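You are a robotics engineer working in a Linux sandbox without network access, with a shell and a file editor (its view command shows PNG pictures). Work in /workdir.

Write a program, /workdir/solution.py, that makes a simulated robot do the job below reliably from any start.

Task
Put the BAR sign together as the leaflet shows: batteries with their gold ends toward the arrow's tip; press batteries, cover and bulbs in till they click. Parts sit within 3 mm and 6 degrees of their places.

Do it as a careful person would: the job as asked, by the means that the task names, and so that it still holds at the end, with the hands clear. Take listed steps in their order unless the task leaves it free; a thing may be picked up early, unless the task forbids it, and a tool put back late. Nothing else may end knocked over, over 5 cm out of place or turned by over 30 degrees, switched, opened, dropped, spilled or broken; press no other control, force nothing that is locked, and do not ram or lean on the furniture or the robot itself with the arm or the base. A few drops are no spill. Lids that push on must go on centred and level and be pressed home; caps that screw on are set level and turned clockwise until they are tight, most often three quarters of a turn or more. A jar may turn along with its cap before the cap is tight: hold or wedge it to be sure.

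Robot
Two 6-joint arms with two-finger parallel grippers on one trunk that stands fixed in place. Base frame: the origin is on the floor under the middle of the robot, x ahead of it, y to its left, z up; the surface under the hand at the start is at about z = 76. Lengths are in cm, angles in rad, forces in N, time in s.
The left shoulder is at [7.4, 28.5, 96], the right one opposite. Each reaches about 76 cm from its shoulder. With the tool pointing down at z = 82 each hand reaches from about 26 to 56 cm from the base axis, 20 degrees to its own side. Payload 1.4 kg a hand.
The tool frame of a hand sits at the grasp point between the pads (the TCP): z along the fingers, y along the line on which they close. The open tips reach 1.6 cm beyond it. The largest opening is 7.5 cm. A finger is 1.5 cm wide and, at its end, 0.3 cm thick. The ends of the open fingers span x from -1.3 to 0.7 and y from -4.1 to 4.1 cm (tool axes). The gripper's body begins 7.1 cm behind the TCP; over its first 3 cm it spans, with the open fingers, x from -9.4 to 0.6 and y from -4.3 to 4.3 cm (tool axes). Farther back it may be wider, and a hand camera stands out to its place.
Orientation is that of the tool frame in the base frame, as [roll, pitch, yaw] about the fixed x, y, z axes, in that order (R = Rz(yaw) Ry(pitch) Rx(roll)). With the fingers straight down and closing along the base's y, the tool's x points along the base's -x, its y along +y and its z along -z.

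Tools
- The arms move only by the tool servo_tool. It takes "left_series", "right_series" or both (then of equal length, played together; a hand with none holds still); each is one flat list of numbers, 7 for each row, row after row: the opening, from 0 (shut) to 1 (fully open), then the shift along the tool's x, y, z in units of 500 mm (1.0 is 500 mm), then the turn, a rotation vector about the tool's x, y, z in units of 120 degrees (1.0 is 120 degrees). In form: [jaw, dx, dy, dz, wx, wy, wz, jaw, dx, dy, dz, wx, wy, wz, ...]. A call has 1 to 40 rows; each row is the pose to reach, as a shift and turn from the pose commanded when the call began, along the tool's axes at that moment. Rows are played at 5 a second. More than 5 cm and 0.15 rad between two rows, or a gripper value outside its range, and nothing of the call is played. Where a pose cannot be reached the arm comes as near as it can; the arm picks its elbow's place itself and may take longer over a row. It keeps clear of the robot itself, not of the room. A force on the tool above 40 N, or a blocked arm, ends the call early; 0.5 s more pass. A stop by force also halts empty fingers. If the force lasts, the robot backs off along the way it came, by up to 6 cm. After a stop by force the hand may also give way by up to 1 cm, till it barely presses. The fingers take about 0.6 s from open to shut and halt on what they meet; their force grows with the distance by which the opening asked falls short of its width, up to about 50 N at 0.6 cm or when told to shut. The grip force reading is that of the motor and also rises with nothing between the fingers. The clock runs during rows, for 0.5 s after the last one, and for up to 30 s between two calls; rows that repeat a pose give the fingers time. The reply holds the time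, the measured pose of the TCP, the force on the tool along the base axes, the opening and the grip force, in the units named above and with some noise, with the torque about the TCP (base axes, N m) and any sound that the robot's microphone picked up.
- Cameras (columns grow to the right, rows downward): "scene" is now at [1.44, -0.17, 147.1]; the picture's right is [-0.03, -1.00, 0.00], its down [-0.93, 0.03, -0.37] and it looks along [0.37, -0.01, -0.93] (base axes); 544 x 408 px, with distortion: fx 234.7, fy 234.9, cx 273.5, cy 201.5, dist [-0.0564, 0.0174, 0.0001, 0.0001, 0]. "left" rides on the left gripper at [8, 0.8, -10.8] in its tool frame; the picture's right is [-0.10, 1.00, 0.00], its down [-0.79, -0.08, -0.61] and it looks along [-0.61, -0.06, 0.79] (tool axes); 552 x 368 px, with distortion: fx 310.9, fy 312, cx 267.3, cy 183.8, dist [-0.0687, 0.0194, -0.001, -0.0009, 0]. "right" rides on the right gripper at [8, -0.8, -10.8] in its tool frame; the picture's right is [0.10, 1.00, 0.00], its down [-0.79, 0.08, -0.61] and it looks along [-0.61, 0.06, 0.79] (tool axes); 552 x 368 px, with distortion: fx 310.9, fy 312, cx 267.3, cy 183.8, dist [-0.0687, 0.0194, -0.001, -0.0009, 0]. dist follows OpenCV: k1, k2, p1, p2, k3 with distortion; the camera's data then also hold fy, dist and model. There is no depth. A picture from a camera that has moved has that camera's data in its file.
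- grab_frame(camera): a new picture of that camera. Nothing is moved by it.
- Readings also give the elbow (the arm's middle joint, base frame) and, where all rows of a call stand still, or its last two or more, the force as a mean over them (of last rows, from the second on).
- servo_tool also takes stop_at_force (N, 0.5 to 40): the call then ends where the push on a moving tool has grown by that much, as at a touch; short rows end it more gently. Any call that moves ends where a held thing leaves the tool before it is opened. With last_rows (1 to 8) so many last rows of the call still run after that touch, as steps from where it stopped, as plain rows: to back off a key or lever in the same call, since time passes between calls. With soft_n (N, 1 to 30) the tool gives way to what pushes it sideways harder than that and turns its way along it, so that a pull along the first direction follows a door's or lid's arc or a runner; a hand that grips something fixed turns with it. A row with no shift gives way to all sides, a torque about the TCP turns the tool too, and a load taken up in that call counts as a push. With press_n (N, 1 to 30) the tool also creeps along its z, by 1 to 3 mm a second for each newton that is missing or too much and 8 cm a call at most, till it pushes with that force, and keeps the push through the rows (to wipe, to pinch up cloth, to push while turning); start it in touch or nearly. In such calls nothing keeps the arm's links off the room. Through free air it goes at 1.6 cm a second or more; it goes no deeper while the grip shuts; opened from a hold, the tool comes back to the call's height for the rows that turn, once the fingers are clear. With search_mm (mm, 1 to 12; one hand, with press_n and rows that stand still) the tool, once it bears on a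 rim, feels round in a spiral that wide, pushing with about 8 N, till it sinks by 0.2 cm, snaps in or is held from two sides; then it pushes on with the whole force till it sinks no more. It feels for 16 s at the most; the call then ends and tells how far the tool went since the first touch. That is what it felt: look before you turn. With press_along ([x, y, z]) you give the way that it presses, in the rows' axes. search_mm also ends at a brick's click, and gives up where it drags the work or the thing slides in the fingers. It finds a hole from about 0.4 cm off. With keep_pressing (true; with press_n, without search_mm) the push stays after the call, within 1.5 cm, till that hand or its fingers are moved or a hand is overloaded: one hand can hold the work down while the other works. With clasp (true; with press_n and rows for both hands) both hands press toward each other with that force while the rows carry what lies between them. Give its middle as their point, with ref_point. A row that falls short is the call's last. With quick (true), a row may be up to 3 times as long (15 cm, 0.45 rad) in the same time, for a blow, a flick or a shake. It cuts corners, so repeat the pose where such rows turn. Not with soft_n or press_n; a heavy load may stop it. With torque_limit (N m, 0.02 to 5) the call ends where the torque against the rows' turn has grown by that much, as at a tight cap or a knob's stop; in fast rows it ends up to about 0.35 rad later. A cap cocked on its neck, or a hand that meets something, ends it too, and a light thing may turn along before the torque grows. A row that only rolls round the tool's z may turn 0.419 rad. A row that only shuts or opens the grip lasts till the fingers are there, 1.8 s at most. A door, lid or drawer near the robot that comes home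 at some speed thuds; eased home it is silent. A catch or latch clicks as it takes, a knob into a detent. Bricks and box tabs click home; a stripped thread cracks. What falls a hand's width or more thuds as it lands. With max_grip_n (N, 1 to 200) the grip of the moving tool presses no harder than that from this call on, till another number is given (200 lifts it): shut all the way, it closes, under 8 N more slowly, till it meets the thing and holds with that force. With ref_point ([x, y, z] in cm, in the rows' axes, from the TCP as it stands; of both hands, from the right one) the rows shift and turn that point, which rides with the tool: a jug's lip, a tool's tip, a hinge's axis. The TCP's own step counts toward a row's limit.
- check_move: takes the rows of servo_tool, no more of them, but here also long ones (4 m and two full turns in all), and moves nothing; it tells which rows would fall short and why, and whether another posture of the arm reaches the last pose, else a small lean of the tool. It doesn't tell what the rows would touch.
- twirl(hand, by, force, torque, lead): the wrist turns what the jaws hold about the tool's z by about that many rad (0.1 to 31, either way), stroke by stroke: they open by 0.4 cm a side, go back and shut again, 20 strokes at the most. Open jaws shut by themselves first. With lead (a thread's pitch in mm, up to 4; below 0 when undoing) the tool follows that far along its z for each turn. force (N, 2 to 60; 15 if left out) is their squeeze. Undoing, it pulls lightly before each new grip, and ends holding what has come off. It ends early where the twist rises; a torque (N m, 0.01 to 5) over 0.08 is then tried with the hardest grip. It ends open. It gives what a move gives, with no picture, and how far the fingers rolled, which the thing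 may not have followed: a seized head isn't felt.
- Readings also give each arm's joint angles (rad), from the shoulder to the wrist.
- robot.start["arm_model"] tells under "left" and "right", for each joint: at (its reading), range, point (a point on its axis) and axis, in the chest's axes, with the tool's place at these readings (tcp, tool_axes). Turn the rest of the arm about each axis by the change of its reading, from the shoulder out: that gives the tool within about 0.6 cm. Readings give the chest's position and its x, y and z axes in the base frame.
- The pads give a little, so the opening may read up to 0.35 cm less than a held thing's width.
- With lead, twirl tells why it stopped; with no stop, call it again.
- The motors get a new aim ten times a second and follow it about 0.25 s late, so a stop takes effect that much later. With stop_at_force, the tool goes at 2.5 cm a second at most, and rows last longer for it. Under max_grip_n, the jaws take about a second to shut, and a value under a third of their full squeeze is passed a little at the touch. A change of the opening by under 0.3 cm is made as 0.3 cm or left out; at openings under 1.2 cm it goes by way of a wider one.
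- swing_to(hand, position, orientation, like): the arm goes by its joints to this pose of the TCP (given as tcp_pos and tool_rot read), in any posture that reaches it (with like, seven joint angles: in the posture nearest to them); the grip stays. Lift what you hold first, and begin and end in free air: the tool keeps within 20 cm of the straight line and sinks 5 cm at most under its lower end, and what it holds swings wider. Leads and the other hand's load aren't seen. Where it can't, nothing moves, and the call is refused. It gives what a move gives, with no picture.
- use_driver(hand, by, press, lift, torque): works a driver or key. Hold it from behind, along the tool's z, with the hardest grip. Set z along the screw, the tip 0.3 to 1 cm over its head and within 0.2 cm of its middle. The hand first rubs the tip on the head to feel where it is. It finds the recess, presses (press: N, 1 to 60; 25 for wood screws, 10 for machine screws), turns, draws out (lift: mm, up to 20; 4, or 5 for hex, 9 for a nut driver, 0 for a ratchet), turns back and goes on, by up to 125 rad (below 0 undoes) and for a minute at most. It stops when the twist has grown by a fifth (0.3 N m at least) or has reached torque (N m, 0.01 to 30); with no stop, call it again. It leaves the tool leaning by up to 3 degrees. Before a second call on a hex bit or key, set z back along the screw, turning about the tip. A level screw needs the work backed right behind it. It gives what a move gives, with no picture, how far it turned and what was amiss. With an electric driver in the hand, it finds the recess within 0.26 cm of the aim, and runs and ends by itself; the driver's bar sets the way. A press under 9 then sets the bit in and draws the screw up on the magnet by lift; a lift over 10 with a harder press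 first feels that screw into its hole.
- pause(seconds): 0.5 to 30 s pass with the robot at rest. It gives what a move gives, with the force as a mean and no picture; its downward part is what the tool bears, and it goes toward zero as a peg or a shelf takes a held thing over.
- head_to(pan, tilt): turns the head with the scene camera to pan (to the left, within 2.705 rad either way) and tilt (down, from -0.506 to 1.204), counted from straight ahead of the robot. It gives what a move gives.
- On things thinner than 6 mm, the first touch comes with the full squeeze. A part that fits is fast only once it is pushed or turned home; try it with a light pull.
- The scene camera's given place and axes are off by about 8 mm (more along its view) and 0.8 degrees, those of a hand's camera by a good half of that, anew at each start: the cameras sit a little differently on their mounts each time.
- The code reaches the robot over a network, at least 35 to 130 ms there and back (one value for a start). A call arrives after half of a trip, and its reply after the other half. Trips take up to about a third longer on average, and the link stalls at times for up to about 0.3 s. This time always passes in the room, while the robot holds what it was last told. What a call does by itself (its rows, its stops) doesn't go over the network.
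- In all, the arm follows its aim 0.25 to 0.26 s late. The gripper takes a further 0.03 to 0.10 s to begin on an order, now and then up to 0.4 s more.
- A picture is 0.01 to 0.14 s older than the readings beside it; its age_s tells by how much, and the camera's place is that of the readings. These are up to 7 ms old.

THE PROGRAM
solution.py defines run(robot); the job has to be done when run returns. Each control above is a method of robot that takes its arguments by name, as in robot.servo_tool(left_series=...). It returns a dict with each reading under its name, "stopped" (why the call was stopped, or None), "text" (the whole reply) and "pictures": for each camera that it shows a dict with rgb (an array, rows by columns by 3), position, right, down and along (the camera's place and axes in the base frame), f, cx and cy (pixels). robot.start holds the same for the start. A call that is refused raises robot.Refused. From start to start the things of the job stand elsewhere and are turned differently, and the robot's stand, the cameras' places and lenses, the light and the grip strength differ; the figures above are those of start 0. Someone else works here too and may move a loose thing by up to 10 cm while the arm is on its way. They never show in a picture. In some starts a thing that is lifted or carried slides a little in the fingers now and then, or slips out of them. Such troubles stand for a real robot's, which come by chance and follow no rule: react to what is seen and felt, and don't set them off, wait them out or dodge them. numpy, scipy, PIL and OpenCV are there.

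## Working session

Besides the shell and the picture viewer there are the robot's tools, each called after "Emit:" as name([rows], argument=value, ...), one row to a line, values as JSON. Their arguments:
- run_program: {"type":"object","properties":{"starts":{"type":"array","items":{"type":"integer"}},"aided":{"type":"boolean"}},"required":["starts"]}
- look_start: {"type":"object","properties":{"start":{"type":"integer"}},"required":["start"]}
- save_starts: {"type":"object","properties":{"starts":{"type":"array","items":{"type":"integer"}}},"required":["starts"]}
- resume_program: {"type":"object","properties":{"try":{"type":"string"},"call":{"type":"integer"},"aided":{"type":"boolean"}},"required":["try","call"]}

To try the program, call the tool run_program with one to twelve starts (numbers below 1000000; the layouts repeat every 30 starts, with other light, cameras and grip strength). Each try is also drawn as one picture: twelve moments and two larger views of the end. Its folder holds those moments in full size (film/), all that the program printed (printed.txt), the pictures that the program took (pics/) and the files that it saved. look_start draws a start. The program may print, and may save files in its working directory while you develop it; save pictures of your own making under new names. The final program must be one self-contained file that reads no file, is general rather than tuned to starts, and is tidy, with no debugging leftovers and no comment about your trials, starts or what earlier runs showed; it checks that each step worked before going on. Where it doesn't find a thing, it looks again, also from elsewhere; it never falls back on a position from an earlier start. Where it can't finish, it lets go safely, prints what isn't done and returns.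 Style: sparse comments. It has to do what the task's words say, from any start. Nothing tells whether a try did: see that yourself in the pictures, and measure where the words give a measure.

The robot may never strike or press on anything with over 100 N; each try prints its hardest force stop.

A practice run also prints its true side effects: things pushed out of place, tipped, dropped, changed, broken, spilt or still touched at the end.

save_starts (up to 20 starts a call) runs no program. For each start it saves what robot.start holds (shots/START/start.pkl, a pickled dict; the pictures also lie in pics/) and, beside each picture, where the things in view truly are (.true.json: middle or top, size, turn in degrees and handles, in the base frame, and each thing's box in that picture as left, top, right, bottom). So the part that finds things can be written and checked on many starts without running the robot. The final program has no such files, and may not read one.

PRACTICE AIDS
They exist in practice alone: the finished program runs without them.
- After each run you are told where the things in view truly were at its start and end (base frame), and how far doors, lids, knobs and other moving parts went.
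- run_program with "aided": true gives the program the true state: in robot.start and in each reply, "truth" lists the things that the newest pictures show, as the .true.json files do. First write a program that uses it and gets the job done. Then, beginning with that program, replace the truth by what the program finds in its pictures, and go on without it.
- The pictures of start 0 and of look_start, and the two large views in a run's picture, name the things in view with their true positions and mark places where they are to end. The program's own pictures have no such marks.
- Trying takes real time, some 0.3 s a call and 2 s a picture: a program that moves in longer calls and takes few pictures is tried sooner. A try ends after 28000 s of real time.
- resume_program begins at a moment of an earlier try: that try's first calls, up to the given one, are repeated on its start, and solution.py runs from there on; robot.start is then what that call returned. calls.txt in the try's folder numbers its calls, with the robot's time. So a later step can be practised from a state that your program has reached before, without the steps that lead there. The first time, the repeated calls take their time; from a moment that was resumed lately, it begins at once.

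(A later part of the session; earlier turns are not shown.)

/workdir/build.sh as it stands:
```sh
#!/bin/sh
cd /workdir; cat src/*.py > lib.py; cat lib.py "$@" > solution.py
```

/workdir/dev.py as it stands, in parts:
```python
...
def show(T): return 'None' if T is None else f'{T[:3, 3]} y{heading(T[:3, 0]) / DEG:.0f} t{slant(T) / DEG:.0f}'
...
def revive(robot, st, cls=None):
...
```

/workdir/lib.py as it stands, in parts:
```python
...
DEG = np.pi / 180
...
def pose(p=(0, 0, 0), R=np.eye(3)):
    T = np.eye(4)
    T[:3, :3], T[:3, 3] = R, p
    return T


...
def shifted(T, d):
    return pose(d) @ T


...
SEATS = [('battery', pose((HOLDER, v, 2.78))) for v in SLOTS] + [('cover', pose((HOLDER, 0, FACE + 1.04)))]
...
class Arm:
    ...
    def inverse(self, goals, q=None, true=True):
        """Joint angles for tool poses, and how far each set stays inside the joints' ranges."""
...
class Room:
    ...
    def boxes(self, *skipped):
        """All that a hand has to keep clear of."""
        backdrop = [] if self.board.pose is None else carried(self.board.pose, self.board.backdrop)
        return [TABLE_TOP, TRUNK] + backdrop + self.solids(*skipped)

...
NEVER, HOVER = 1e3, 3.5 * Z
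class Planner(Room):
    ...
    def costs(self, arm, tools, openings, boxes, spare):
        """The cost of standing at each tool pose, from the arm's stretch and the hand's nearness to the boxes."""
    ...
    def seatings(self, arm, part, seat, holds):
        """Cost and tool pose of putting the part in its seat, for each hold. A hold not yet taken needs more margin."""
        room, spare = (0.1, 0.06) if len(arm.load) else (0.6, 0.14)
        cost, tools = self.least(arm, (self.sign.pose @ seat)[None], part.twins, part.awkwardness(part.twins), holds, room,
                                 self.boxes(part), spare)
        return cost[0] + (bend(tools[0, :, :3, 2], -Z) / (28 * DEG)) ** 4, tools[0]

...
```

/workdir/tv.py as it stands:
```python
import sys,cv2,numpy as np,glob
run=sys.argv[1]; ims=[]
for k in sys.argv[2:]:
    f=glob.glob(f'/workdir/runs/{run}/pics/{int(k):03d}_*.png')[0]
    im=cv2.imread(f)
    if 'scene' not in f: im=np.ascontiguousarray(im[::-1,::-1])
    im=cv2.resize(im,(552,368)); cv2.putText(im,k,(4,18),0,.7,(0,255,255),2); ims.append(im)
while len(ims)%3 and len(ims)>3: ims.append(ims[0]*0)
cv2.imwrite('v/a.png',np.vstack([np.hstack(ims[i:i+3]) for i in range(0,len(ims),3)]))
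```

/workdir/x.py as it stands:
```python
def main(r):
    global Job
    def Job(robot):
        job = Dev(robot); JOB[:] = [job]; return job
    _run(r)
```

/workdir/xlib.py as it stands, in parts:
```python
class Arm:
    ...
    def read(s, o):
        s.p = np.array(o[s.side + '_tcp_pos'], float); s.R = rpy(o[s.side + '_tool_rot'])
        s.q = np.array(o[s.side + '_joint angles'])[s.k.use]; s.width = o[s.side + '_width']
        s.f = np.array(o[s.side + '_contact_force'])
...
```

```bash
cd /workdir && (python3 replay.py 068_start134 134 > r134.txt 2>&1 &  python3 replay.py 068_start133 133 > r133.txt 2>&1; wait); head -c 9000 r134.txt
```

```text
7 board [60.21 -8.55 77.2 ] y-89 t0 sign [60.54 12.09 77.2 ] y-89 t0
    battery [42.61 17.3  76.69] y43 t4 
    battery [42.28 10.45 76.72] y-150 t4 
    cover [ 71.75 -40.05  78.19] y-0 t10 
    tile B [ 60.85 -32.24  78.03] y113 t3 
    tile A [ 60.22 -22.67  78.05] y65 t7 
    tile R [ 55.92 -48.13  77.69] y-109 t19 
22 calibrated left 6
39 calibrated right 6
39 ADVANCE battery [-13.27   1.49] t 0 real 9
43  spot battery 66/0.97 [42.37 16.85 76.97] y45 t4 
45  spot battery 60/0.88 [42.38  9.81 76.66] y-144 t5 
45  plan battery 15.9 left tilt 28 span 1.4 direct True
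48  spot battery 61/0.90 [42.55 17.49 76.66] y47 t4 
49   landed [ 0. -0. -0.]
MISMATCH left /workdir/runs/068_start134/pics/055_scene.json
```

```bash
cd /workdir && python3 tv.py 068_start134 63 71 75 83 96 118 124 128 134 148 157 159
```

```text
(no output)
```

View /workdir/v/a.png

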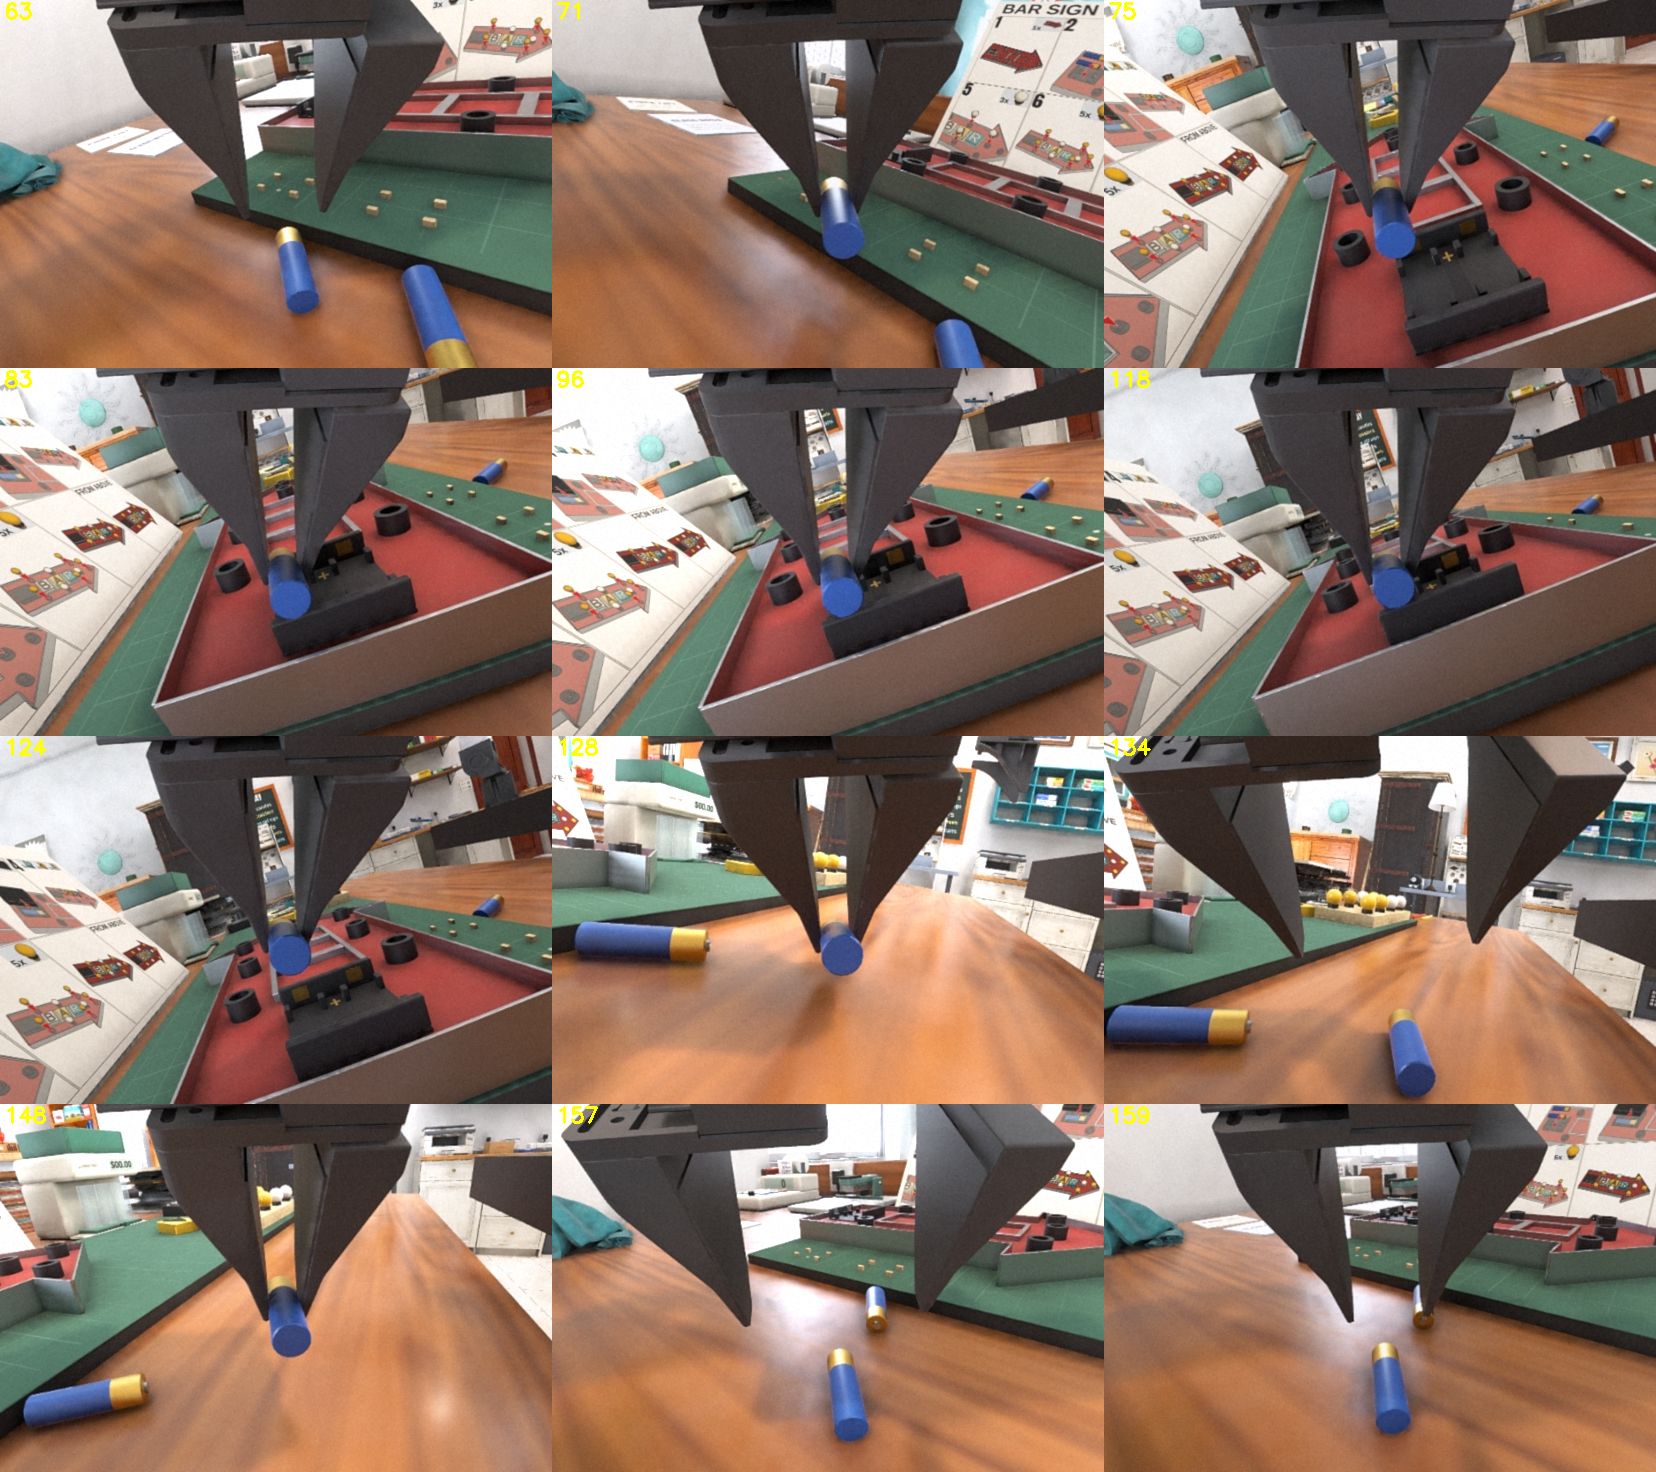

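```bash
cd /workdir && ./build.sh dev.py x.py && grep -n "class Part" -A175 src/c_*.py src/d_*.py | head -330
```

```text
src/d_kit.py:125:class Part:
src/d_kit.py-126-    """A loose part.
src/d_kit.py-127-
src/d_kit.py-128-    rests are the ways it can lie on a surface, stances those in which it is set down, and twins the turns that
src/d_kit.py-129-    leave it looking the same. entry is its height above the seat where it may first touch; below caught it is in.
src/d_kit.py-130-    holds are tool poses in the part's frame, each with the width that it spans and a cost; skewed ones are good
src/d_kit.py-131-    enough only for fetching it. rolls are turns that the closing fingers may give it. A lost part may lie any
src/d_kit.py-132-    way up; mirages are the places where the last searches for it went in vain.
src/d_kit.py-133-    """
src/d_kit.py-134-    pose, seat, axis, sure, lost, mirages, clicks, tips = None, None, None, False, False, (), True, True
src/d_kit.py-135-    twins, skewed, faces, rolls, leans, homes = [np.eye(4)], [], [], [], [0], np.zeros((0, 4, 4))
src/d_kit.py-136-    room, relay, blur = 1.6, 5.0, 0.06
src/d_kit.py-137-    spread, play = (0.1, 0.1, 0.15, 0.4, 0.4, 0.3), np.array([0.04, 0.1, 0.06, 0.22, 0.15, 0.22])
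src/d_kit.py-138-
src/d_kit.py-139-    @property
src/d_kit.py-140-    def fitted(self):
src/d_kit.py-141-        return self.seat is not None
src/d_kit.py-142-
src/d_kit.py-143-    @property
src/d_kit.py-144-    def fallen(self):
src/d_kit.py-145-        return self.pose is not None and slant(self.pose) > 0.8
src/d_kit.py-146-
src/d_kit.py-147-    @property
src/d_kit.py-148-    def ready(self):
src/d_kit.py-149-        """Whether it can go straight to its seat; a slab has first to be seen face up."""
src/d_kit.py-150-        return self.axis is not None or not self.fallen
src/d_kit.py-151-
src/d_kit.py-152-    @property
src/d_kit.py-153-    def solid(self):
src/d_kit.py-154-        return [(np.eye(4), self.half)]
src/d_kit.py-155-
src/d_kit.py-156-    @property
src/d_kit.py-157-    def screen(self):
src/d_kit.py-158-        return [(np.eye(4), self.half)] if self.fitted else [(B, half + 0.16) for B, half in self.solid]
src/d_kit.py-159-
src/d_kit.py-160-    @property
src/d_kit.py-161-    def rests(self):
src/d_kit.py-162-        return self.lying(FACES[:1])
src/d_kit.py-163-
src/d_kit.py-164-    @property
src/d_kit.py-165-    def stances(self):
src/d_kit.py-166-        return self.rests
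src/d_kit.py-167-
src/d_kit.py-168-    @property
src/d_kit.py-169-    def hull(self):
src/d_kit.py-170-        return np.vstack([apply(B, grid(*[np.linspace(-1, 1, 3 + 2 * (h > 2)) for h in half[:2]], (-1, 1)) * half)
src/d_kit.py-171-                          for B, half in self.solid])
src/d_kit.py-172-
src/d_kit.py-173-    def lying(self, faces):
src/d_kit.py-174-        return [level(-Z * apply(face, self.hull)[:, 2].min(), yaw) @ face for face in faces for yaw in np.arange(16) * np.pi / 8]
src/d_kit.py-175-
src/d_kit.py-176-    def tidy(self, T):
src/d_kit.py-177-        """Of the poses that look the same, the most upright."""
src/d_kit.py-178-        return T
src/d_kit.py-179-
src/d_kit.py-180-    def sided(self, pic, T, before):
src/d_kit.py-181-        """The fitted pose, turned over if the picture's shading shows what its outline cannot."""
src/d_kit.py-182-        return T
src/d_kit.py-183-
src/d_kit.py-184-    def pinched(self, grip):
src/d_kit.py-185-        """What closing fingers make of the part's pose in the tool's frame: they centre it and square it up."""
src/d_kit.py-186-        square = min((s * grip[:3, k] for k in self.faces for s in (-1, 1)), key=lambda axis: -axis[1], default=Y)
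src/d_kit.py-187-        return pose(grip[:3, 3] * (1, 0, 1), rot(np.cross(square, Y)) @ grip[:3, :3])
src/d_kit.py-188-
src/d_kit.py-189-    def unspun(self, T, before):
src/d_kit.py-190-        """The pose without any spin about a round part's own axis since before, for no picture shows that."""
src/d_kit.py-191-        if self.axis is None:
src/d_kit.py-192-            return T
src/d_kit.py-193-        old, new = before[:3, self.axis], T[:3, self.axis]
src/d_kit.py-194-        return pose(T[:3, 3], rot(unit(np.cross(old, new)) * bend(old, new)) @ before[:3, :3])
src/d_kit.py-195-
src/d_kit.py-196-    @staticmethod
src/d_kit.py-197-    def awkwardness(turns):
src/d_kit.py-198-        return np.array([25 * (1 - T[2, 2]) for T in turns])
src/d_kit.py-199-
src/d_kit.py-200-
src/d_kit.py-201-class Slab(Part):
src/d_kit.py-202-    faces, leans = [0, 1, 2], np.array([0, -12, 12, -24, 24]) * DEG
src/d_kit.py-203-
src/d_kit.py-204-    def __init__(self):
src/d_kit.py-205-        self.holds = self.pinches([0], range(0, 71, 5))
src/d_kit.py-206-        self.twisted = self.pinches([-30, -20, -15, -10, -5, 5, 10, 15, 20, 30], range(20, 71, 5))
src/d_kit.py-207-
src/d_kit.py-208-    @property
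src/d_kit.py-209-    def rests(self):
src/d_kit.py-210-        return self.lying(FACES if self.lost else FACES[:1])
src/d_kit.py-211-
src/d_kit.py-212-    @property
src/d_kit.py-213-    def stances(self):
src/d_kit.py-214-        """One that lies face down is first stood on its edge, and from there laid face up."""
src/d_kit.py-215-        return self.lying(FACES) if self.fallen else self.rests[:16 // len(self.twins)]
src/d_kit.py-216-
src/d_kit.py-217-    @property
src/d_kit.py-218-    def skewed(self):
src/d_kit.py-219-        if not self.fallen:
src/d_kit.py-220-            return self.twisted
src/d_kit.py-221-        face = max(FACES, key=lambda face: face[2] @ self.pose[2])
src/d_kit.py-222-        return self.pinches([-20, -10, 0, 10, 20], range(0, 71, 5), face)
src/d_kit.py-223-
src/d_kit.py-224-    def pinches(self, twists, tilts, face=FACES[0]):
src/d_kit.py-225-        """Holds from each side, with the fingertips short of the middle by slide and above the bottom by foot."""
src/d_kit.py-226-        holds, half = [], np.abs(face[:3, :3]) @ self.half
src/d_kit.py-227-        sides = 4 // len(self.twins) if face is FACES[0] else 4
src/d_kit.py-228-        feet = np.array([0.55, 0.85, 1.15]) + max(2 * half[2] - 3, 0)
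src/d_kit.py-229-        for side, twist, tilt, foot in itertools.product(range(sides), twists, tilts, feet):
src/d_kit.py-230-            length, width, height = half[[side % 2, 1 - side % 2, 2]]
src/d_kit.py-231-            turn, skew = hand_turn(0, tilt * DEG), abs(np.tan(twist * DEG))
src/d_kit.py-232-            for slide in np.unique(np.minimum([0, 0.8, 1.6, length] if not twist else [0, length], length - 0.6 - width * skew)):
src/d_kit.py-233-                ahead = max(0.75, 1.5 - tilt / 45)
src/d_kit.py-234-                behind = min(0.5 + (2 * height - foot) * np.tan(tilt * DEG), length - slide - width * skew)
src/d_kit.py-235-                span = 2 * width / np.cos(twist * DEG) + skew * (ahead + behind)
src/d_kit.py-236-                across = np.tan(twist * DEG) * (behind - ahead) / 2
src/d_kit.py-237-                hand = pose((-turn[0] @ (0.1, 0, 1.0), across, foot - height - turn[2] @ (0.74, 0, TIP)), turn)
src/d_kit.py-238-                cost = 0.5 * slide ** 2 + (foot / height) ** 3 + (tilt / 45) ** 2 + (twist / 11) ** 2
src/d_kit.py-239-                cost += 8 * np.exp((span - FULL) / 0.3)
src/d_kit.py-240-                if span < FULL - 0.45:
src/d_kit.py-241-                    hand = level((0, 0, 0), side * np.pi / 2) @ level(-slide * X, twist * DEG) @ hand
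src/d_kit.py-242-                    holds.append((inv(face) @ hand, span, cost))
src/d_kit.py-243-        return holds
src/d_kit.py-244-
src/d_kit.py-245-
src/d_kit.py-246-class Battery(Part):
src/d_kit.py-247-    """Its x axis points to the gold end. Where there is no room beside it, it is fetched by its ends."""
src/d_kit.py-248-    name, colour, half, axis = 'battery', 'blue', np.array([2.5, 0.715, 0.715]), 0
src/d_kit.py-249-    entry, caught = 1.25, 0.7
src/d_kit.py-250-    twins = [pose(R=rot(X * roll * DEG)) for roll in range(-27, 28, 3)]
src/d_kit.py-251-    holds = [(hand_turn(way, tilt * DEG), depth) for way in (0, np.pi) for tilt in (0, 10, 20, 30) for depth in (0.35, 0.5)]
src/d_kit.py-252-    holds = [(pose((-turn[0] @ (0.1, 0, 1.0), 0, -depth - turn[2] @ (0.74, 0, TIP)), turn),
src/d_kit.py-253-              1.43, 6 * (0.5 - depth) + 8 * turn[0, 2] ** 2) for turn, depth in holds]
src/d_kit.py-254-    skewed = [(pose(R=hand_turn(way * np.pi / 2, 0)) @ pose((across, 0, depth - TIP)), 5.0, 6 + 8 * abs(across + 0.2))
src/d_kit.py-255-              for way in (1, -1) for across, depth in ((-0.45, 0.35), (-0.2, 0.35), (0, 0.25), (0.2, 0.2), (0.4, 0.2))]
src/d_kit.py-256-
src/d_kit.py-257-    def __init__(self):
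src/d_kit.py-258-        rim, out = tube(X, (-2, -0.8, 0.5), 0.715, 16)
src/d_kit.py-259-        self.marks = [Mark('on', 'blue', *tube(X, (-2.1, -1.3, -0.4, 0.5), 0.6)), Mark('around', 'blue', rim, out),
src/d_kit.py-260-                      Mark('off', 'blue', [(-3.4, 0, 0), (1.6, 0, 0.5), (2, 0, 0.5)], Z, 0.5),
src/d_kit.py-261-                      Mark('on', 'gold', *tube(X, (1.4, 1.9), 0.5), 0.4)]
src/d_kit.py-262-
src/d_kit.py-263-    def edges(self, eye):
src/d_kit.py-264-        band = arc('blue', 0.96 * X, X, unit(eye * (0, 1, 1)), 0.715, 1.1)[:3] + (np.tile(X, (8, 1)),)
src/d_kit.py-265-        return (drum_edges('blue', X, -2.5, 0.96, 0.715, eye, [-1]) + [band] +
src/d_kit.py-266-                drum_edges('crease', X, 0.96, 2.31, 0.715, eye, [1]))
src/d_kit.py-267-
src/d_kit.py-268-    def tidy(self, T):
src/d_kit.py-269-        return T @ pose(R=rot(X * np.arctan2(-T[2, 1], T[2, 2])))
src/d_kit.py-270-
src/d_kit.py-271-    def pinched(self, grip):
src/d_kit.py-272-        axis = grip[:3, 0]
src/d_kit.py-273-        squared = axis * (Y if abs(axis[1]) > 0.7 else X + Z)
src/d_kit.py-274-        return pose(grip[:3, 3] * (1, 0, 1), rot(np.cross(axis, squared)) @ grip[:3, :3])
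src/d_kit.py-275-
src/d_kit.py-276-
src/d_kit.py-277-class Cover(Slab):
src/d_kit.py-278-    name, colour, half = 'cover', 'black', np.array([3.33, 2.95, 1.04])
src/d_kit.py-279-    entry, caught = 1.4, 1.1
src/d_kit.py-280-    twins = [np.eye(4), level((0, 0, 0), np.pi)]
src/d_kit.py-281-
src/d_kit.py-282-    def __init__(self):
src/d_kit.py-283-        super().__init__()
src/d_kit.py-284-        self.marks = box_marks('black', self.half)
src/d_kit.py-285-
src/d_kit.py-286-    def edges(self, eye):
src/d_kit.py-287-        return box_edges('black', self.half, 0.04, eye)
src/d_kit.py-288-
src/d_kit.py-289-    def sided(self, pic, T, before):
src/d_kit.py-290-        eye = (inv(T) @ pic.place)[:3, 3]
src/d_kit.py-291-        if abs(unit(eye)[2]) < 0.25:
src/d_kit.py-292-            return T if T[:3, 2] @ before[:3, 2] > 0 else T @ FACES[1]
src/d_kit.py-293-        P, out = outline(rectangle(0, *self.half * (1, 1, np.sign(eye[2]))), 0.5)
src/d_kit.py-294-        far = (out * unit(P - eye)).sum(1) > 0.1
src/d_kit.py-295-        rim, wall = (sample(pic.rgb, pic.pixels(apply(T, (P - inset * out)[far]))).sum(-1) + 10 for inset in (0.15, 0.55))
src/d_kit.py-296-        hollow = np.median(rim / wall) > 1.5
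src/d_kit.py-297-        return T if hollow == (eye[2] < 0) else T @ FACES[1]
src/d_kit.py-298-
src/d_kit.py-299-
src/d_kit.py-300-class Tile(Slab):
```

Emit:
run_program(starts=[133,134], aided=true)

```text
start 133: the program ran to its end; ended at 835 s after 481 calls; force stops 0; side effects: none; picture: runs/070_start133/film.png
truly, at the start (base frame, cm): cream letter tile middle [58.8, -19.8, 78.2], turned 132.0 degrees; yellow letter tile middle [67.2, -31.0, 78.2], turned -88.0 degrees; teal letter tile middle [46.0, -44.9, 77.9], turned 90.0 degrees; yellow globe bulb middle [43.9, -21.5, 79.9], turned -90.0 degrees; yellow globe bulb middle [49.7, -21.5, 79.9], turned -90.0 degrees; white globe bulb middle [43.9, -33.5, 79.9], turned -90.0 degrees; white globe bulb middle [49.7, -33.5, 79.9], turned -90.0 degrees; yellow globe bulb middle [49.7, -27.5, 79.9], turned -90.0 degrees; yellow globe bulb middle [49.7, -39.5, 79.9], turned -90.0 degrees; white globe bulb middle [43.9, -39.5, 79.9], turned -90.0 degrees; yellow globe bulb middle [43.9, -27.5, 79.9], turned -90.0 degrees; battery middle [41.9, 12.0, 77.9], turned -108.0 degrees; battery middle [37.9, 28.1, 76.7], turned -129.0 degrees; battery cover middle [65.0, -41.2, 78.2], turned -6.0 degrees; blunt pencil middle [42.5, -65.1, 76.4], turned -91.0 degrees; arrow sign middle [56.0, 14.9, 78.8], turned -90.0 degrees
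truly, at the end (base frame, cm): cream letter tile middle [55.9, 20.9, 80.0], turned -90.0 degrees; yellow letter tile middle [55.9, 15.5, 80.0], turned -90.0 degrees; teal letter tile middle [55.9, 10.1, 80.0], turned -90.0 degrees; yellow globe bulb middle [62.0, 5.5, 81.2], turned -30.0 degrees; yellow globe bulb middle [56.0, 0.1, 81.2], turned -75.0 degrees; white globe bulb middle [60.9, 15.1, 81.2], turned 15.0 degrees; white globe bulb middle [50.9, 15.0, 81.2], turned -30.0 degrees; yellow globe bulb middle [50.0, 5.4, 81.2], turned -45.0 degrees; yellow globe bulb middle [50.9, 23.5, 81.2], turned 14.0 degrees; white globe bulb middle [56.0, 4.9, 81.2], turned 1.0 degrees; yellow globe bulb middle [60.9, 23.6, 81.2], turned 0.0 degrees; battery cover middle [55.9, 28.4, 80.1], turned 90.0 degrees; teal t-shirt middle [29.1, 68.9, 79.1], its own corners (two of the hem, then the upper outer ends) [[25.9, 67.8, 76.9], [28.5, 67.1, 76.1], [34.9, 60.3, 76.1], [26.4, 78.9, 76.2]], the middle of its top edge [33.5, 70.6, 76.2], 21% lying open; blunt pencil middle [42.5, -65.1, 76.4], turned -91.0 degrees; blunt pencil middle [44.7, -65.1, 76.4], turned -90.0 degrees; folded booklet middle [51.0, 58.0, 76.1], turned 5.0 degrees
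truly, parts that move: coin tube rack slides from 0 (shut) to 40 (open) mm: -0 at the start, -0 to -0 on the way, -0 at the end; coin sorter crank turns from 0 (shut) to 360 (open) degrees: -0 at the start, -0 to -0 on the way, -0 at the end

start 134: the program ran to its end; ended at 422 s after 290 calls; force stops 0; side effects: none; picture: runs/070_start134/film.png
truly, at the start (base frame, cm): cream letter tile middle [60.8, -34.2, 78.2], turned 110.0 degrees; yellow letter tile middle [60.5, -24.7, 78.2], turned 66.0 degrees; teal letter tile middle [55.8, -50.1, 77.9], turned -101.0 degrees; yellow globe bulb middle [48.9, -26.5, 79.9], turned -90.0 degrees; yellow globe bulb middle [54.7, -26.5, 79.9], turned -90.0 degrees; white globe bulb middle [48.9, -38.5, 79.9], turned -90.0 degrees; white globe bulb middle [54.7, -38.5, 79.9], turned -90.0 degrees; yellow globe bulb middle [54.7, -32.5, 79.9], turned -90.0 degrees; yellow globe bulb middle [54.7, -44.5, 79.9], turned -90.0 degrees; white globe bulb middle [48.9, -44.5, 79.9], turned -90.0 degrees; yellow globe bulb middle [48.9, -32.5, 79.9], turned -90.0 degrees; battery middle [42.7, 8.6, 76.7], turned -146.0 degrees; battery middle [43.0, 15.4, 76.7], turned 47.0 degrees; battery cover middle [71.3, -42.0, 78.2], turned -90.0 degrees; green project board middle [60.5, -10.5, 77.5], turned -90.0 degrees; arrow sign middle [61.0, 9.9, 78.8], turned -90.0 degrees
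truly, at the end (base frame, cm): cream letter tile middle [60.8, -34.2, 78.2], turned 110.0 degrees; yellow letter tile middle [60.5, -24.7, 78.2], turned 66.0 degrees; teal letter tile middle [55.8, -50.1, 77.9], turned -101.0 degrees; yellow globe bulb middle [48.9, -26.5, 79.9], turned -90.0 degrees; yellow globe bulb middle [54.7, -26.5, 79.9], turned -90.0 degrees; white globe bulb middle [48.9, -38.5, 79.9], turned -90.0 degrees; white globe bulb middle [54.7, -38.5, 79.9], turned -90.0 degrees; yellow globe bulb middle [54.7, -32.5, 79.9], turned -90.0 degrees; yellow globe bulb middle [54.7, -44.5, 79.9], turned -90.0 degrees; white globe bulb middle [48.9, -44.5, 79.9], turned -90.0 degrees; yellow globe bulb middle [48.9, -32.5, 79.9], turned -90.0 degrees; battery middle [33.5, 7.2, 76.7], turned -172.0 degrees; battery middle [39.4, -2.5, 76.7], turned 45.0 degrees; battery cover middle [71.3, -42.0, 78.2], turned -90.0 degrees; teal t-shirt middle [34.1, 63.9, 79.1], its own corners (two of the hem, then the upper outer ends) [[30.9, 62.8, 76.9], [33.5, 62.2, 76.1], [39.9, 55.3, 76.1], [31.4, 73.9, 76.2]], the middle of its top edge [38.4, 65.6, 76.2], 21% lying open; blunt pencil middle [47.5, -70.1, 76.4], turned -91.0 degrees
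truly, parts that move: top left desk drawer slides from 0 (shut) to 297 (open) mm: 0 at the start, 0 to 0 on the way, 0 at the end; coin tube rack slides from 0 (shut) to 40 (open) mm: -0 at the start, -0 to -0 on the way, -0 at the end
```

```bash
cd /workdir; cut -c1-230 runs/070_start134/out.txt | head -150
```

```text
6 board [60.23 -8.49 77.2 ] y-90 t0 sign [60.63 12.11 77.2 ] y-90 t0
    battery [42.6  17.33 76.7 ] y44 t2 T[43.0, 15.4, 76.7] y47 t0
    battery [42.33 10.42 76.78] y-150 t6 T[42.7, 8.6, 76.7] y-146 t70
    cover [ 71.63 -40.2   78.22] y-90 t9 T[71.3, -42.0, 78.2] y-90 t0
    tile B [ 60.78 -32.15  78.06] y111 t2 T[60.8, -34.2, 78.2] y110 t0
    tile A [ 60.42 -22.68  78.  ] y66 t8 T[60.5, -24.7, 78.2] y66 t0
    tile R [ 55.11 -47.32  78.7 ] y-100 t25 T[55.8, -50.1, 77.9] y-101 t22
18 calibrated left 6
31 calibrated right 6
31 ADVANCE battery [-13.27   1.49] t 66 real 62
34  spot battery 67/0.99 [42.59 16.9  76.96] y46 t3 T[43.0, 15.4, 76.7] y47 t0
36  spot battery 60/0.88 [42.5   9.83 76.72] y-144 t12 T[42.7, 8.6, 76.7] y-146 t70
36  plan battery 33.3 left tilt 8 span 1.4 direct False
38  spot battery 68/1.00 [42.34 17.19 77.01] y46 t0 T[43.0, 15.4, 76.7] y47 t0
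39   landed [-0.09 -0.07  0.04]
42   held 30/1.00 d[ 0.24 -0.03 -0.07] [-0.  -0.6 -0.1] w1.3 at [ 0.27 -0.03  1.19]
42  set down 
44   held 30/1.00 d[ 0.02  0.01 -0.03] [-0.  -0.2 -0.1] w1.3 at [ 0.29 -0.02  1.17]
50  spot battery 60/0.88 [33.7   3.71 77.21] y45 t1 T[34.2, 2.1, 76.7] y45 t62
50 ADVANCE battery [-13.27   1.49] t 99 real 98
50  plan battery 32.4 right tilt 9 span 1.4 direct False
53  spot battery 63/0.93 [33.75  3.69 77.02] y45 t3 T[34.2, 2.1, 76.7] y45 t62
54   landed [-0.06 -0.01  0.08]
57   held 29/1.00 d[-0.17  0.    0.04] [-0. -2. -0.] w1.25 at [-0.07  0.    1.33]
57  set down 
59   held 29/1.00 d[-0.01  0.    0.02] [ 0.  -0.1  0.1] w1.25 at [-0.09  0.01  1.34]
65  spot battery 64/0.94 [39.22 -0.85 76.85] y45 t2 T[39.5, -2.6, 76.7] y45 t47
65 ADVANCE battery [-13.27   1.49] t 128 real 129
65  plan battery 32.6 right tilt 8 span 1.4 direct False
67  spot battery 66/0.97 [39.24 -0.79 76.83] y45 t2 T[39.5, -2.6, 76.7] y45 t47
68   landed [ 0.02 -0.08  0.11]
71   held 31/1.00 d[-0.01 -0.01  0.03] [ 0.  -1.8  0.1] w1.25 at [ 0.12 -0.01  1.49]
71  set down 
73   held 31/1.00 d[ 0.    0.02 -0.  ] [-0.   0.1 -0.3] w1.25 at [0.12 0.01 1.49]
79  spot battery 64/0.94 [38.85 -0.54 76.74] y45 t1 T[39.1, -2.3, 76.7] y45 t66
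79 ADVANCE battery [-13.27   1.49] t 146 real 151
79  plan battery 32.9 right tilt 9 span 1.4 direct False
81  spot battery 66/0.97 [38.82 -0.48 76.78] y45 t1 T[39.1, -2.3, 76.7] y45 t66
82   landed [-0.16  0.04 -0.01]
85   held 23/0.82 d[-0.16 -0.04  0.06] [0.2 3.8 1.4] w1.27 at [-0.08 -0.04  1.41]
85  set down 
87   held 27/1.00 d[-0.07  0.04 -0.1 ] [-0.1 -5.7 -1. ] w1.27 at [-0.15  0.    1.31]
93  spot battery 63/0.93 [39.17 -0.87 76.72] y45 t1 T[39.5, -2.7, 76.7] y45 t47
93 ADVANCE battery [-13.27   1.49] t 164 real 175
93  plan battery 32.9 right tilt 9 span 1.4 direct False
95  spot battery 63/0.93 [39.22 -0.95 76.78] y45 t1 T[39.5, -2.7, 76.7] y45 t47
96   landed [-0.05  0.01 -0.03]
99   held 30/1.00 d[-0.1   0.   -0.04] [ 0.  -1.4  0.2] w1.27 at [0.03 0.   1.28]
99  set down 
101   held 29/1.00 d[-0.  0. -0.] [-0.   0.1 -0. ] w1.27 at [0.03 0.01 1.28]
107  spot battery 64/0.94 [38.81 -0.55 76.75] y45 t1 T[39.1, -2.4, 76.7] y45 t72
107 ADVANCE battery [-13.27   1.49] t 182 real 199
107  plan battery 32.9 right tilt 9 span 1.4 direct False
109  spot battery 64/0.94 [38.87 -0.6  76.82] y45 t1 T[39.1, -2.4, 76.7] y45 t72
110   landed [-0.02  0.04 -0.02]
113   held 29/1.00 d[-0.13  0.01 -0.03] [-0.  -1.1 -0.1] w1.27 at [0.04 0.01 1.3 ]
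113  set down 
115   held 29/1.00 d[ 0.    0.01 -0.  ] [0.  0.4 0.1] w1.27 at [0.04 0.02 1.3 ]
121  spot battery 65/0.96 [39.05 -0.76 76.74] y45 t1 T[39.3, -2.5, 76.7] y45 t72
121 ADVANCE battery [-13.27   1.49] t 200 real 227
121  plan battery 32.9 right tilt 9 span 1.4 direct False
123  spot battery 63/0.93 [38.98 -0.7  76.8 ] y45 t2 T[39.3, -2.5, 76.7] y45 t72
124   landed [-0.13 -0.01 -0.04]
127   held 29/1.00 d[-0.06  0.01  0.04] [ 0.  -1.5  0.1] w1.27 at [0.   0.01 1.36]
127  set down 
129   held 29/1.00 d[-0.01  0.01  0.  ] [-0.   0.2 -0.1] w1.27 at [-0.    0.02  1.37]
135  spot battery 63/0.93 [39.13 -0.7  76.75] y45 t1 T[39.4, -2.5, 76.7] y44 t72
135 ADVANCE battery [-13.27   1.49] t 218 real 255
135  plan battery 32.9 right tilt 9 span 1.4 direct False
137  spot battery 63/0.93 [39.12 -0.69 76.81] y45 t2 T[39.4, -2.5, 76.7] y44 t72
138   landed [-0.05  0.08  0.15]
141   held 31/1.00 d[-0.05  0.01  0.01] [ 0. -2.  0.] w1.27 at [0.15 0.01 1.5 ]
141  set down 
143   held 31/1.00 d[-0.    0.01 -0.  ] [0.  0.2 0.1] w1.27 at [0.15 0.02 1.5 ]
149  spot battery 62/0.91 [39.   -0.65 76.73] y45 t1 T[39.3, -2.5, 76.7] y45 t72
149 ADVANCE battery [-13.27   1.49] t 236 real 279
149  plan battery 32.8 right tilt 9 span 1.4 direct False
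151  spot battery 63/0.93 [39.05 -0.68 76.81] y45 t1 T[39.3, -2.5, 76.7] y45 t72
152   landed [0.04 0.06 0.06]
155   held 31/1.00 d[-0.11 -0.   -0.02] [ 0.1 -1.3  0.4] w1.27 at [ 0.14 -0.    1.37]
155  set down 
157   held 31/1.00 d[-0.    0.02 -0.01] [-0.1 -0.  -0.4] w1.27 at [0.13 0.02 1.37]
163  spot battery 65/0.96 [39.04 -0.69 76.79] y45 t1 T[39.3, -2.5, 76.7] y45 t72
163 ADVANCE battery [-13.27   1.49] t 254 real 299
163  plan battery 33.3 right tilt 9 span 1.4 direct False
165  spot battery 65/0.96 [39.01 -0.66 76.83] y45 t1 T[39.3, -2.5, 76.7] y45 t72
166   landed [-0.01  0.1  -0.03]
169   held 29/1.00 d[-0.13 -0.   -0.01] [ 0.1 -1.1  0.4] w1.3 at [ 0.07 -0.    1.15]
169  set down 
171   held 28/1.00 d[-0.    0.02 -0.  ] [-0.   0.1 -0.2] w1.3 at [0.07 0.01 1.15]
177  spot battery 66/0.97 [39.12 -0.72 76.77] y45 t1 T[39.4, -2.5, 76.7] y45 t72
177 ADVANCE battery [-13.27   1.49] t 272 real 320
177  plan battery 32.8 right tilt 9 span 1.4 direct False
179  spot battery 65/0.96 [39.11 -0.74 76.74] y45 t1 T[39.4, -2.5, 76.7] y45 t72
180   landed [-0.11 -0.   -0.06]
183   held 28/1.00 d[-0.13  0.01 -0.05] [ 0.1 -1.2  0.6] w1.3 at [-0.06  0.01  1.24]
183  set down 
185   held 27/0.96 d[ 0.01  0.01 -0.01] [-0.  -0.1 -0.1] w1.3 at [-0.05  0.02  1.24]
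191  spot battery 64/0.94 [39.06 -0.63 76.79] y45 t1 T[39.4, -2.5, 76.7] y45 t72
191 ADVANCE battery [-13.27   1.49] t 290 real 339
191  plan battery 32.8 right tilt 9 span 1.4 direct False
193  spot battery 65/0.96 [39.1  -0.66 76.78] y45 t1 T[39.4, -2.5, 76.7] y45 t72
194   landed [0.06 0.09 0.1 ]
197   held 26/0.84 d[-0.14 -0.02  0.06] [0.2 3.  1.3] w1.27 at [ 0.14 -0.02  1.49]
197  set down 
199   held 25/0.81 d[-0.02  0.02 -0.  ] [-0.1 -1.  -0.6] w1.27 at [ 0.12 -0.    1.49]
205  spot battery 64/0.94 [38.87 -0.71 76.73] y46 t1 T[39.2, -2.5, 76.7] y45 t81
205 ADVANCE battery [-13.27   1.49] t 308 real 357
205  plan battery 32.8 right tilt 9 span 1.4 direct False
207  spot battery 67/0.99 [38.86 -0.7  76.81] y46 t2 T[39.2, -2.5, 76.7] y45 t81
208   landed [-0.05  0.09  0.05]
211   held 31/1.00 d[-0.11  0.01 -0.04] [ 0.1 -2.1  0.4] w1.27 at [0.1  0.01 1.35]
211  set down 
213   held 30/1.00 d[ 0.    0.01 -0.01] [-0.   0.5 -0.3] w1.27 at [0.1  0.02 1.34]
219  spot battery 64/0.94 [39.33 -0.88 76.77] y45 t1 T[39.6, -2.7, 76.7] y44 t66
219 ADVANCE battery [-13.27   1.49] t 326 real 378
219  plan battery 32.8 right tilt 9 span 1.4 direct False
221  spot battery 67/0.99 [39.33 -0.92 76.78] y44 t1 T[39.6, -2.7, 76.7] y44 t66
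222   landed [0.1  0.09 0.07]
225   held 30/0.97 d[-0.12 -0.01 -0.03] [ 0.1 -1.2  0.4] w1.25 at [ 0.19 -0.01  1.36]
225  set down 
227   held 31/1.00 d[-0.    0.02  0.  ] [-0.1 -0.  -0.4] w1.25 at [0.19 0.01 1.37]
233  spot battery 61/0.90 [38.87 -0.51 76.85] y45 t2 T[39.2, -2.3, 76.7] y45 t90
233 ADVANCE battery [-13.27   1.49] t 344 real 398
233  plan battery 32.6 right tilt 8 span 1.4 direct False
235  spot battery 67/0.99 [38.92 -0.5  76.85] y45 t2 T[39.2, -2.3, 76.7] y45 t90
236   landed [0.01 0.07 0.06]
239   held 31/1.00 d[-0.11  0.01 -0.01] [-0.  -1.8 -0. ] w1.27 at [0.12 0.01 1.39]
239  set down 
241   held 30/1.00 d[-0.    0.01 -0.01] [-0.   0.5 -0.1] w1.27 at [0.11 0.02 1.38]
247  spot battery 61/0.90 [39.07 -0.55 76.78] y45 t1 T[39.4, -2.4, 76.7] y45 t90
247 ADVANCE battery [-13.27   1.49] t 362 real 417
247  plan battery 32.8 right tilt 9 span 1.4 direct False
249  spot battery 67/0.99 [39.07 -0.57 76.81] y45 t1 T[39.4, -2.4, 76.7] y45 t90
250   landed [0.09 0.06 0.07]
253   held 28/0.97 d[-0.21 -0.   -0.07] [ 0.  -1.5  0.2] w1.27 at [ 0.07 -0.    1.33]
253  set down 
255   held 29/1.00 d[-0.    0.02 -0.01] [-0.   0.2 -0.2] w1.27 at [0.07 0.01 1.32]
261  spot battery 64/0.94 [39.15 -0.59 76.76] y45 t1 T[39.4, -2.4, 76.7] y45 t90
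261 ADVANCE battery [-13.27   1.49] t 380 real 436
261  plan battery 32.8 right tilt 9 span 1.4 direct False
263  spot battery 65/0.96 [39.12 -0.59 76.8 ] y45 t1 T[39.4, -2.4, 76.7] y45 t90
264   landed [0.03 0.07 0.08]
267   held 31/1.00 d[-0.05 -0.    0.01] [ 0.1 -1.2  0.8] w1.27 at [ 0.18 -0.    1.43]
267  set down 
269   held 29/0.94 d[-0.    0.02 -0.01] [-0.1  0.1 -0.4] w1.27 at [0.18 0.02 1.42]
275  spot battery 66/0.97 [39.23 -0.79 76.82] y45 t1 T[39.5, -2.6, 76.7] y45 t90
275 ADVANCE battery [-13.27   1.49] t 398 real 456
275  plan battery 33.2 right tilt 9 span 1.4 direct False
277  spot battery 65/0.96 [39.17 -0.73 76.86] y45 t2 T[39.5, -2.6, 76.7] y45 t90
```

```bash
cd /workdir && cat > t83.py <<'EOF'
import sys,types
exec(open('/workdir/lib.py').read()); exec(open('/workdir/dev.py').read())
def load(run,call):
    S=pickle.load(open(f'/workdir/runs/{run}/states.pkl','rb'))
    k=max(n for n in S if n<=call)
    job=revive(types.SimpleNamespace(n=k),pickle.loads(S[k]))
    job.arms[0].partner,job.arms[1].partner=job.arms[1],job.arms[0]
    return job
if __name__=='__main__':
    job=load('070_start134',50)
    part=job.parts[0]; arm=job.arms[0]
    print('errors',np.round(arm.errors[:9]/DEG,1),arm.errors[9:])
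    print(arm.limits)
    for name,seat in SEATS[:2]:
        print(show(job.sign.pose@seat))
        cost,tools=job.seatings(arm,part,seat,part.holds); print(cost)
        place=job.sign.pose@seat
        for hi,hold in enumerate(part.holds):
            tools=np.array([place@tw@hold[0] for tw in part.twins])
            q,m=arm.inverse(shifted(tools,HOVER))
            q0,m0=arm.inverse(tools)
            c=job.costs(arm,tools,np.full(len(tools),2.0),job.boxes(part),0.0)
            print(hi,'margin',np.round(m[::2],2),'low',np.round(m0[[0,-1]],2),'cost',np.round(c[::2],1))
EOF
python3 t83.py
```

```text
errors [-1.1  0.6  2.4 -8.  -1.8  2.2 -1.   0.2  0.2] [-2.42  1.71  2.5  -0.  ]
[[-2.58  3.02]
 [-1.54  2.06]
 [ 0.24  3.05]
 [-1.54  1.54]
 [ 0.03  3.11]
 [-2.06  2.06]]
[62.03 25.39 79.98] y-90 t0
[1000.   1000.   1000.02 1000.02 1000.26 1000.26 1001.32 1001.32 1000.   1000.   1000.02 1000.02 1000.26 1000.26 1001.32 1001.32]
0 margin [-1.   -1.   -1.   -1.   -1.   -1.   -1.   -1.    0.31  0.65] low [-1.    0.65] cost [1000.  1000.  1000.  1000.  1000.  1000.  1000.  1000.  1008.  3000.5]
1 margin [-1.   -1.   -1.   -1.   -1.   -1.   -1.   -1.    0.31  0.65] low [-1.    0.65] cost [1000.  1000.  1000.  1000.  1000.  1000.  1000.  1000.  3001.6 3000.5]
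2 margin [-1.   -1.   -1.   -1.   -1.   -1.   -1.    0.06  0.44  0.59] low [-1.    0.59] cost [1000.  1000.  1000.  1000.  1000.  1000.  1000.    13.5 1004.3 2002. ]
3 margin [-1.   -1.   -1.   -1.   -1.   -1.   -1.    0.06  0.44  0.59] low [-1.    0.59] cost [1000.  1000.  1000.  1000.  1000.  1000.  1000.  1011.8 2001.9 2003.6]
4 margin [-1.   -1.   -1.   -1.   -1.   -1.   -1.    0.12  0.51  0.54] low [-1.    0.54] cost [1000.  1000.  1000.  1000.  1000.  1000.  1000.    10.6 1003.8 2001.1]
5 margin [-1.   -1.   -1.   -1.   -1.   -1.   -1.    0.12  0.51  0.54] low [-1.    0.54] cost [1000.  1000.  1000.  1000.  1000.  1000.  1000.  1008.8 2001.1 2001.3]
6 margin [-1.   -1.   -1.   -1.   -1.   -1.   -1.    0.13  0.49  0.49] low [-1.    0.49] cost [1000.  1000.  1000.  1000.  1000.  1000.  1000.    10.3 1003.9 2001.3]
7 margin [-1.   -1.   -1.   -1.   -1.   -1.   -1.    0.13  0.49  0.49] low [-1.    0.49] cost [1000.  1000.  1000.  1000.  1000.  1000.  1000.  1008.6 2001.2 2001.6]
8 margin [-1.   -1.   -1.   -1.   -1.   -1.   -1.    0.1   0.49  0.49] low [-1.    0.49] cost [1000.  1000.  1000.  1000.  1000.  1000.  1000.    12.3 1006.9 3000.5]
9 margin [-1.   -1.   -1.   -1.   -1.   -1.   -1.    0.1   0.48  0.49] low [-1.    0.49] cost [1000.  1000.  1000.  1000.  1000.  1000.  1000.  1012.  3000.5 3000.6]
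10 margin [-1.   -1.   -1.   -1.   -1.   -1.   -1.    0.06  0.43  0.43] low [-1.    0.43] cost [1000.  1000.  1000.  1000.  1000.  1000.  1000.    13.3 1004.4 2002.3]
11 margin [-1.   -1.   -1.   -1.   -1.   -1.   -1.    0.06  0.43  0.43] low [-1.    0.43] cost [1000.  1000.  1000.  1000.  1000.  1000.  1000.  1011.5 2001.9 2003.9]
12 margin [-1.   -1.   -1.   -1.   -1.   -1.   -1.   -1.    0.34  0.36] low [-1.    0.36] cost [1000.  1000.  1000.  1000.  1000.  1000.  1000.  1000.  1004.7 2001.8]
13 margin [-1.   -1.   -1.   -1.   -1.   -1.   -1.   -1.    0.34  0.36] low [-1.    0.36] cost [1000. 1000. 1000. 1000. 1000. 1000. 1000. 1000. 2002. 2002.]
14 margin [-1.   -1.   -1.   -1.   -1.   -1.   -1.   -1.    0.17  0.28] low [-1.    0.28] cost [1000.  1000.  1000.  1000.  1000.  1000.  1000.  1000.  1007.1 2002.7]
15 margin [-1.   -1.   -1.   -1.   -1.   -1.   -1.   -1.    0.17  0.28] low [-1.    0.28] cost [1000.  1000.  1000.  1000.  1000.  1000.  1000.  1000.  2004.4 2003. ]
[59.05 25.37 79.98] y-90 t0
[   8.35 1000.      6.75 1000.02    6.2    10.41    7.33   11.2     6.64   10.96    6.72 1000.02    8.14 1000.26   11.34 1001.32]
0 margin [-1.   -1.   -1.   -1.   -1.   -1.   -0.    0.35  0.66  0.66] low [-1.    0.66] cost [1000.  1000.  1000.  1000.  1000.  1000.  1000.     7.4 1004.6 2002.2]
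1 margin [-1.   -1.   -1.   -1.   -1.   -1.   -0.    0.35  0.66  0.66] low [-1.    0.66] cost [1000.  1000.  1000.  1000.  1000.  1000.  1000.  1006.3 2003.1 2003.6]
2 margin [-1.   -1.   -1.   -1.   -1.   -1.    0.09  0.48  0.6   0.6 ] low [-1.   0.6] cost [1000.  1000.  1000.  1000.  1000.  1000.     9.1    6.3 1003.9 2001. ]
3 margin [-1.   -1.   -1.   -1.   -1.   -1.    0.09  0.48  0.6   0.6 ] low [-1.   0.6] cost [1000.  1000.  1000.  1000.  1000.  1000.    12.  1004.6 2001.1 2001.1]
4 margin [-1.   -1.   -1.   -1.   -1.   -1.    0.15  0.55  0.55  0.55] low [-1.    0.55] cost [1000.  1000.  1000.  1000.  1000.  1000.     6.9    5.9 1003.5 2000.6]
5 margin [-1.   -1.   -1.   -1.   -1.   -1.    0.15  0.55  0.55  0.55] low [-1.    0.55] cost [1000.  1000.  1000.  1000.  1000.  1000.     9.7 1004.1 2000.7 2000.9]
6 margin [-1.   -1.   -1.   -1.   -1.   -1.    0.17  0.49  0.49  0.49] low [-1.    0.49] cost [1000.  1000.  1000.  1000.  1000.  1000.     6.5    6.  1003.6 2000.7]
7 margin [-1.   -1.   -1.   -1.   -1.   -1.    0.17  0.49  0.49  0.49] low [-1.    0.49] cost [1000.  1000.  1000.  1000.  1000.  1000.     9.4 1004.1 2000.8 2000.9]
8 margin [-1.   -1.   -1.   -1.   -1.   -1.    0.14  0.49  0.49  0.49] low [-1.    0.49] cost [1000.  1000.  1000.  1000.  1000.  1000.     7.8    6.7 1004.7 2002.3]
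9 margin [-1.   -1.   -1.   -1.   -1.   -1.    0.14  0.49  0.49  0.49] low [-1.    0.49] cost [1000.  1000.  1000.  1000.  1000.  1000.    10.6 1005.6 2003.2 2003.7]
10 margin [-1.   -1.   -1.   -1.   -1.   -1.    0.09  0.42  0.42  0.42] low [-1.    0.42] cost [1000.  1000.  1000.  1000.  1000.  1000.     9.     6.5 1004.3 2001.3]
11 margin [-1.   -1.   -1.   -1.   -1.   -1.    0.09  0.42  0.42  0.42] low [-1.    0.42] cost [1000.  1000.  1000.  1000.  1000.  1000.    12.  1004.8 2001.4 2001.4]
12 margin [-1.   -1.   -1.   -1.   -1.   -1.   -0.01  0.35  0.35  0.35] low [-1.    0.35] cost [1000.  1000.  1000.  1000.  1000.  1000.  1000.     6.7 1004.3 2001.4]
13 margin [-1.   -1.   -1.   -1.   -1.   -1.   -0.01  0.35  0.35  0.35] low [-1.    0.35] cost [1000.  1000.  1000.  1000.  1000.  1000.  1000.  1004.9 2001.5 2001.6]
14 margin [-1.   -1.   -1.   -1.   -1.   -1.   -1.    0.2   0.26  0.26] low [-1.    0.26] cost [1000.  1000.  1000.  1000.  1000.  1000.  1000.     8.5 1005.2 2002.3]
15 margin [-1.   -1.   -1.   -1.   -1.   -1.   -1.    0.2   0.26  0.26] low [-1.    0.26] cost [1000.  1000.  1000.  1000.  1000.  1000.  1000.  1006.7 2002.4 2002.5]
```

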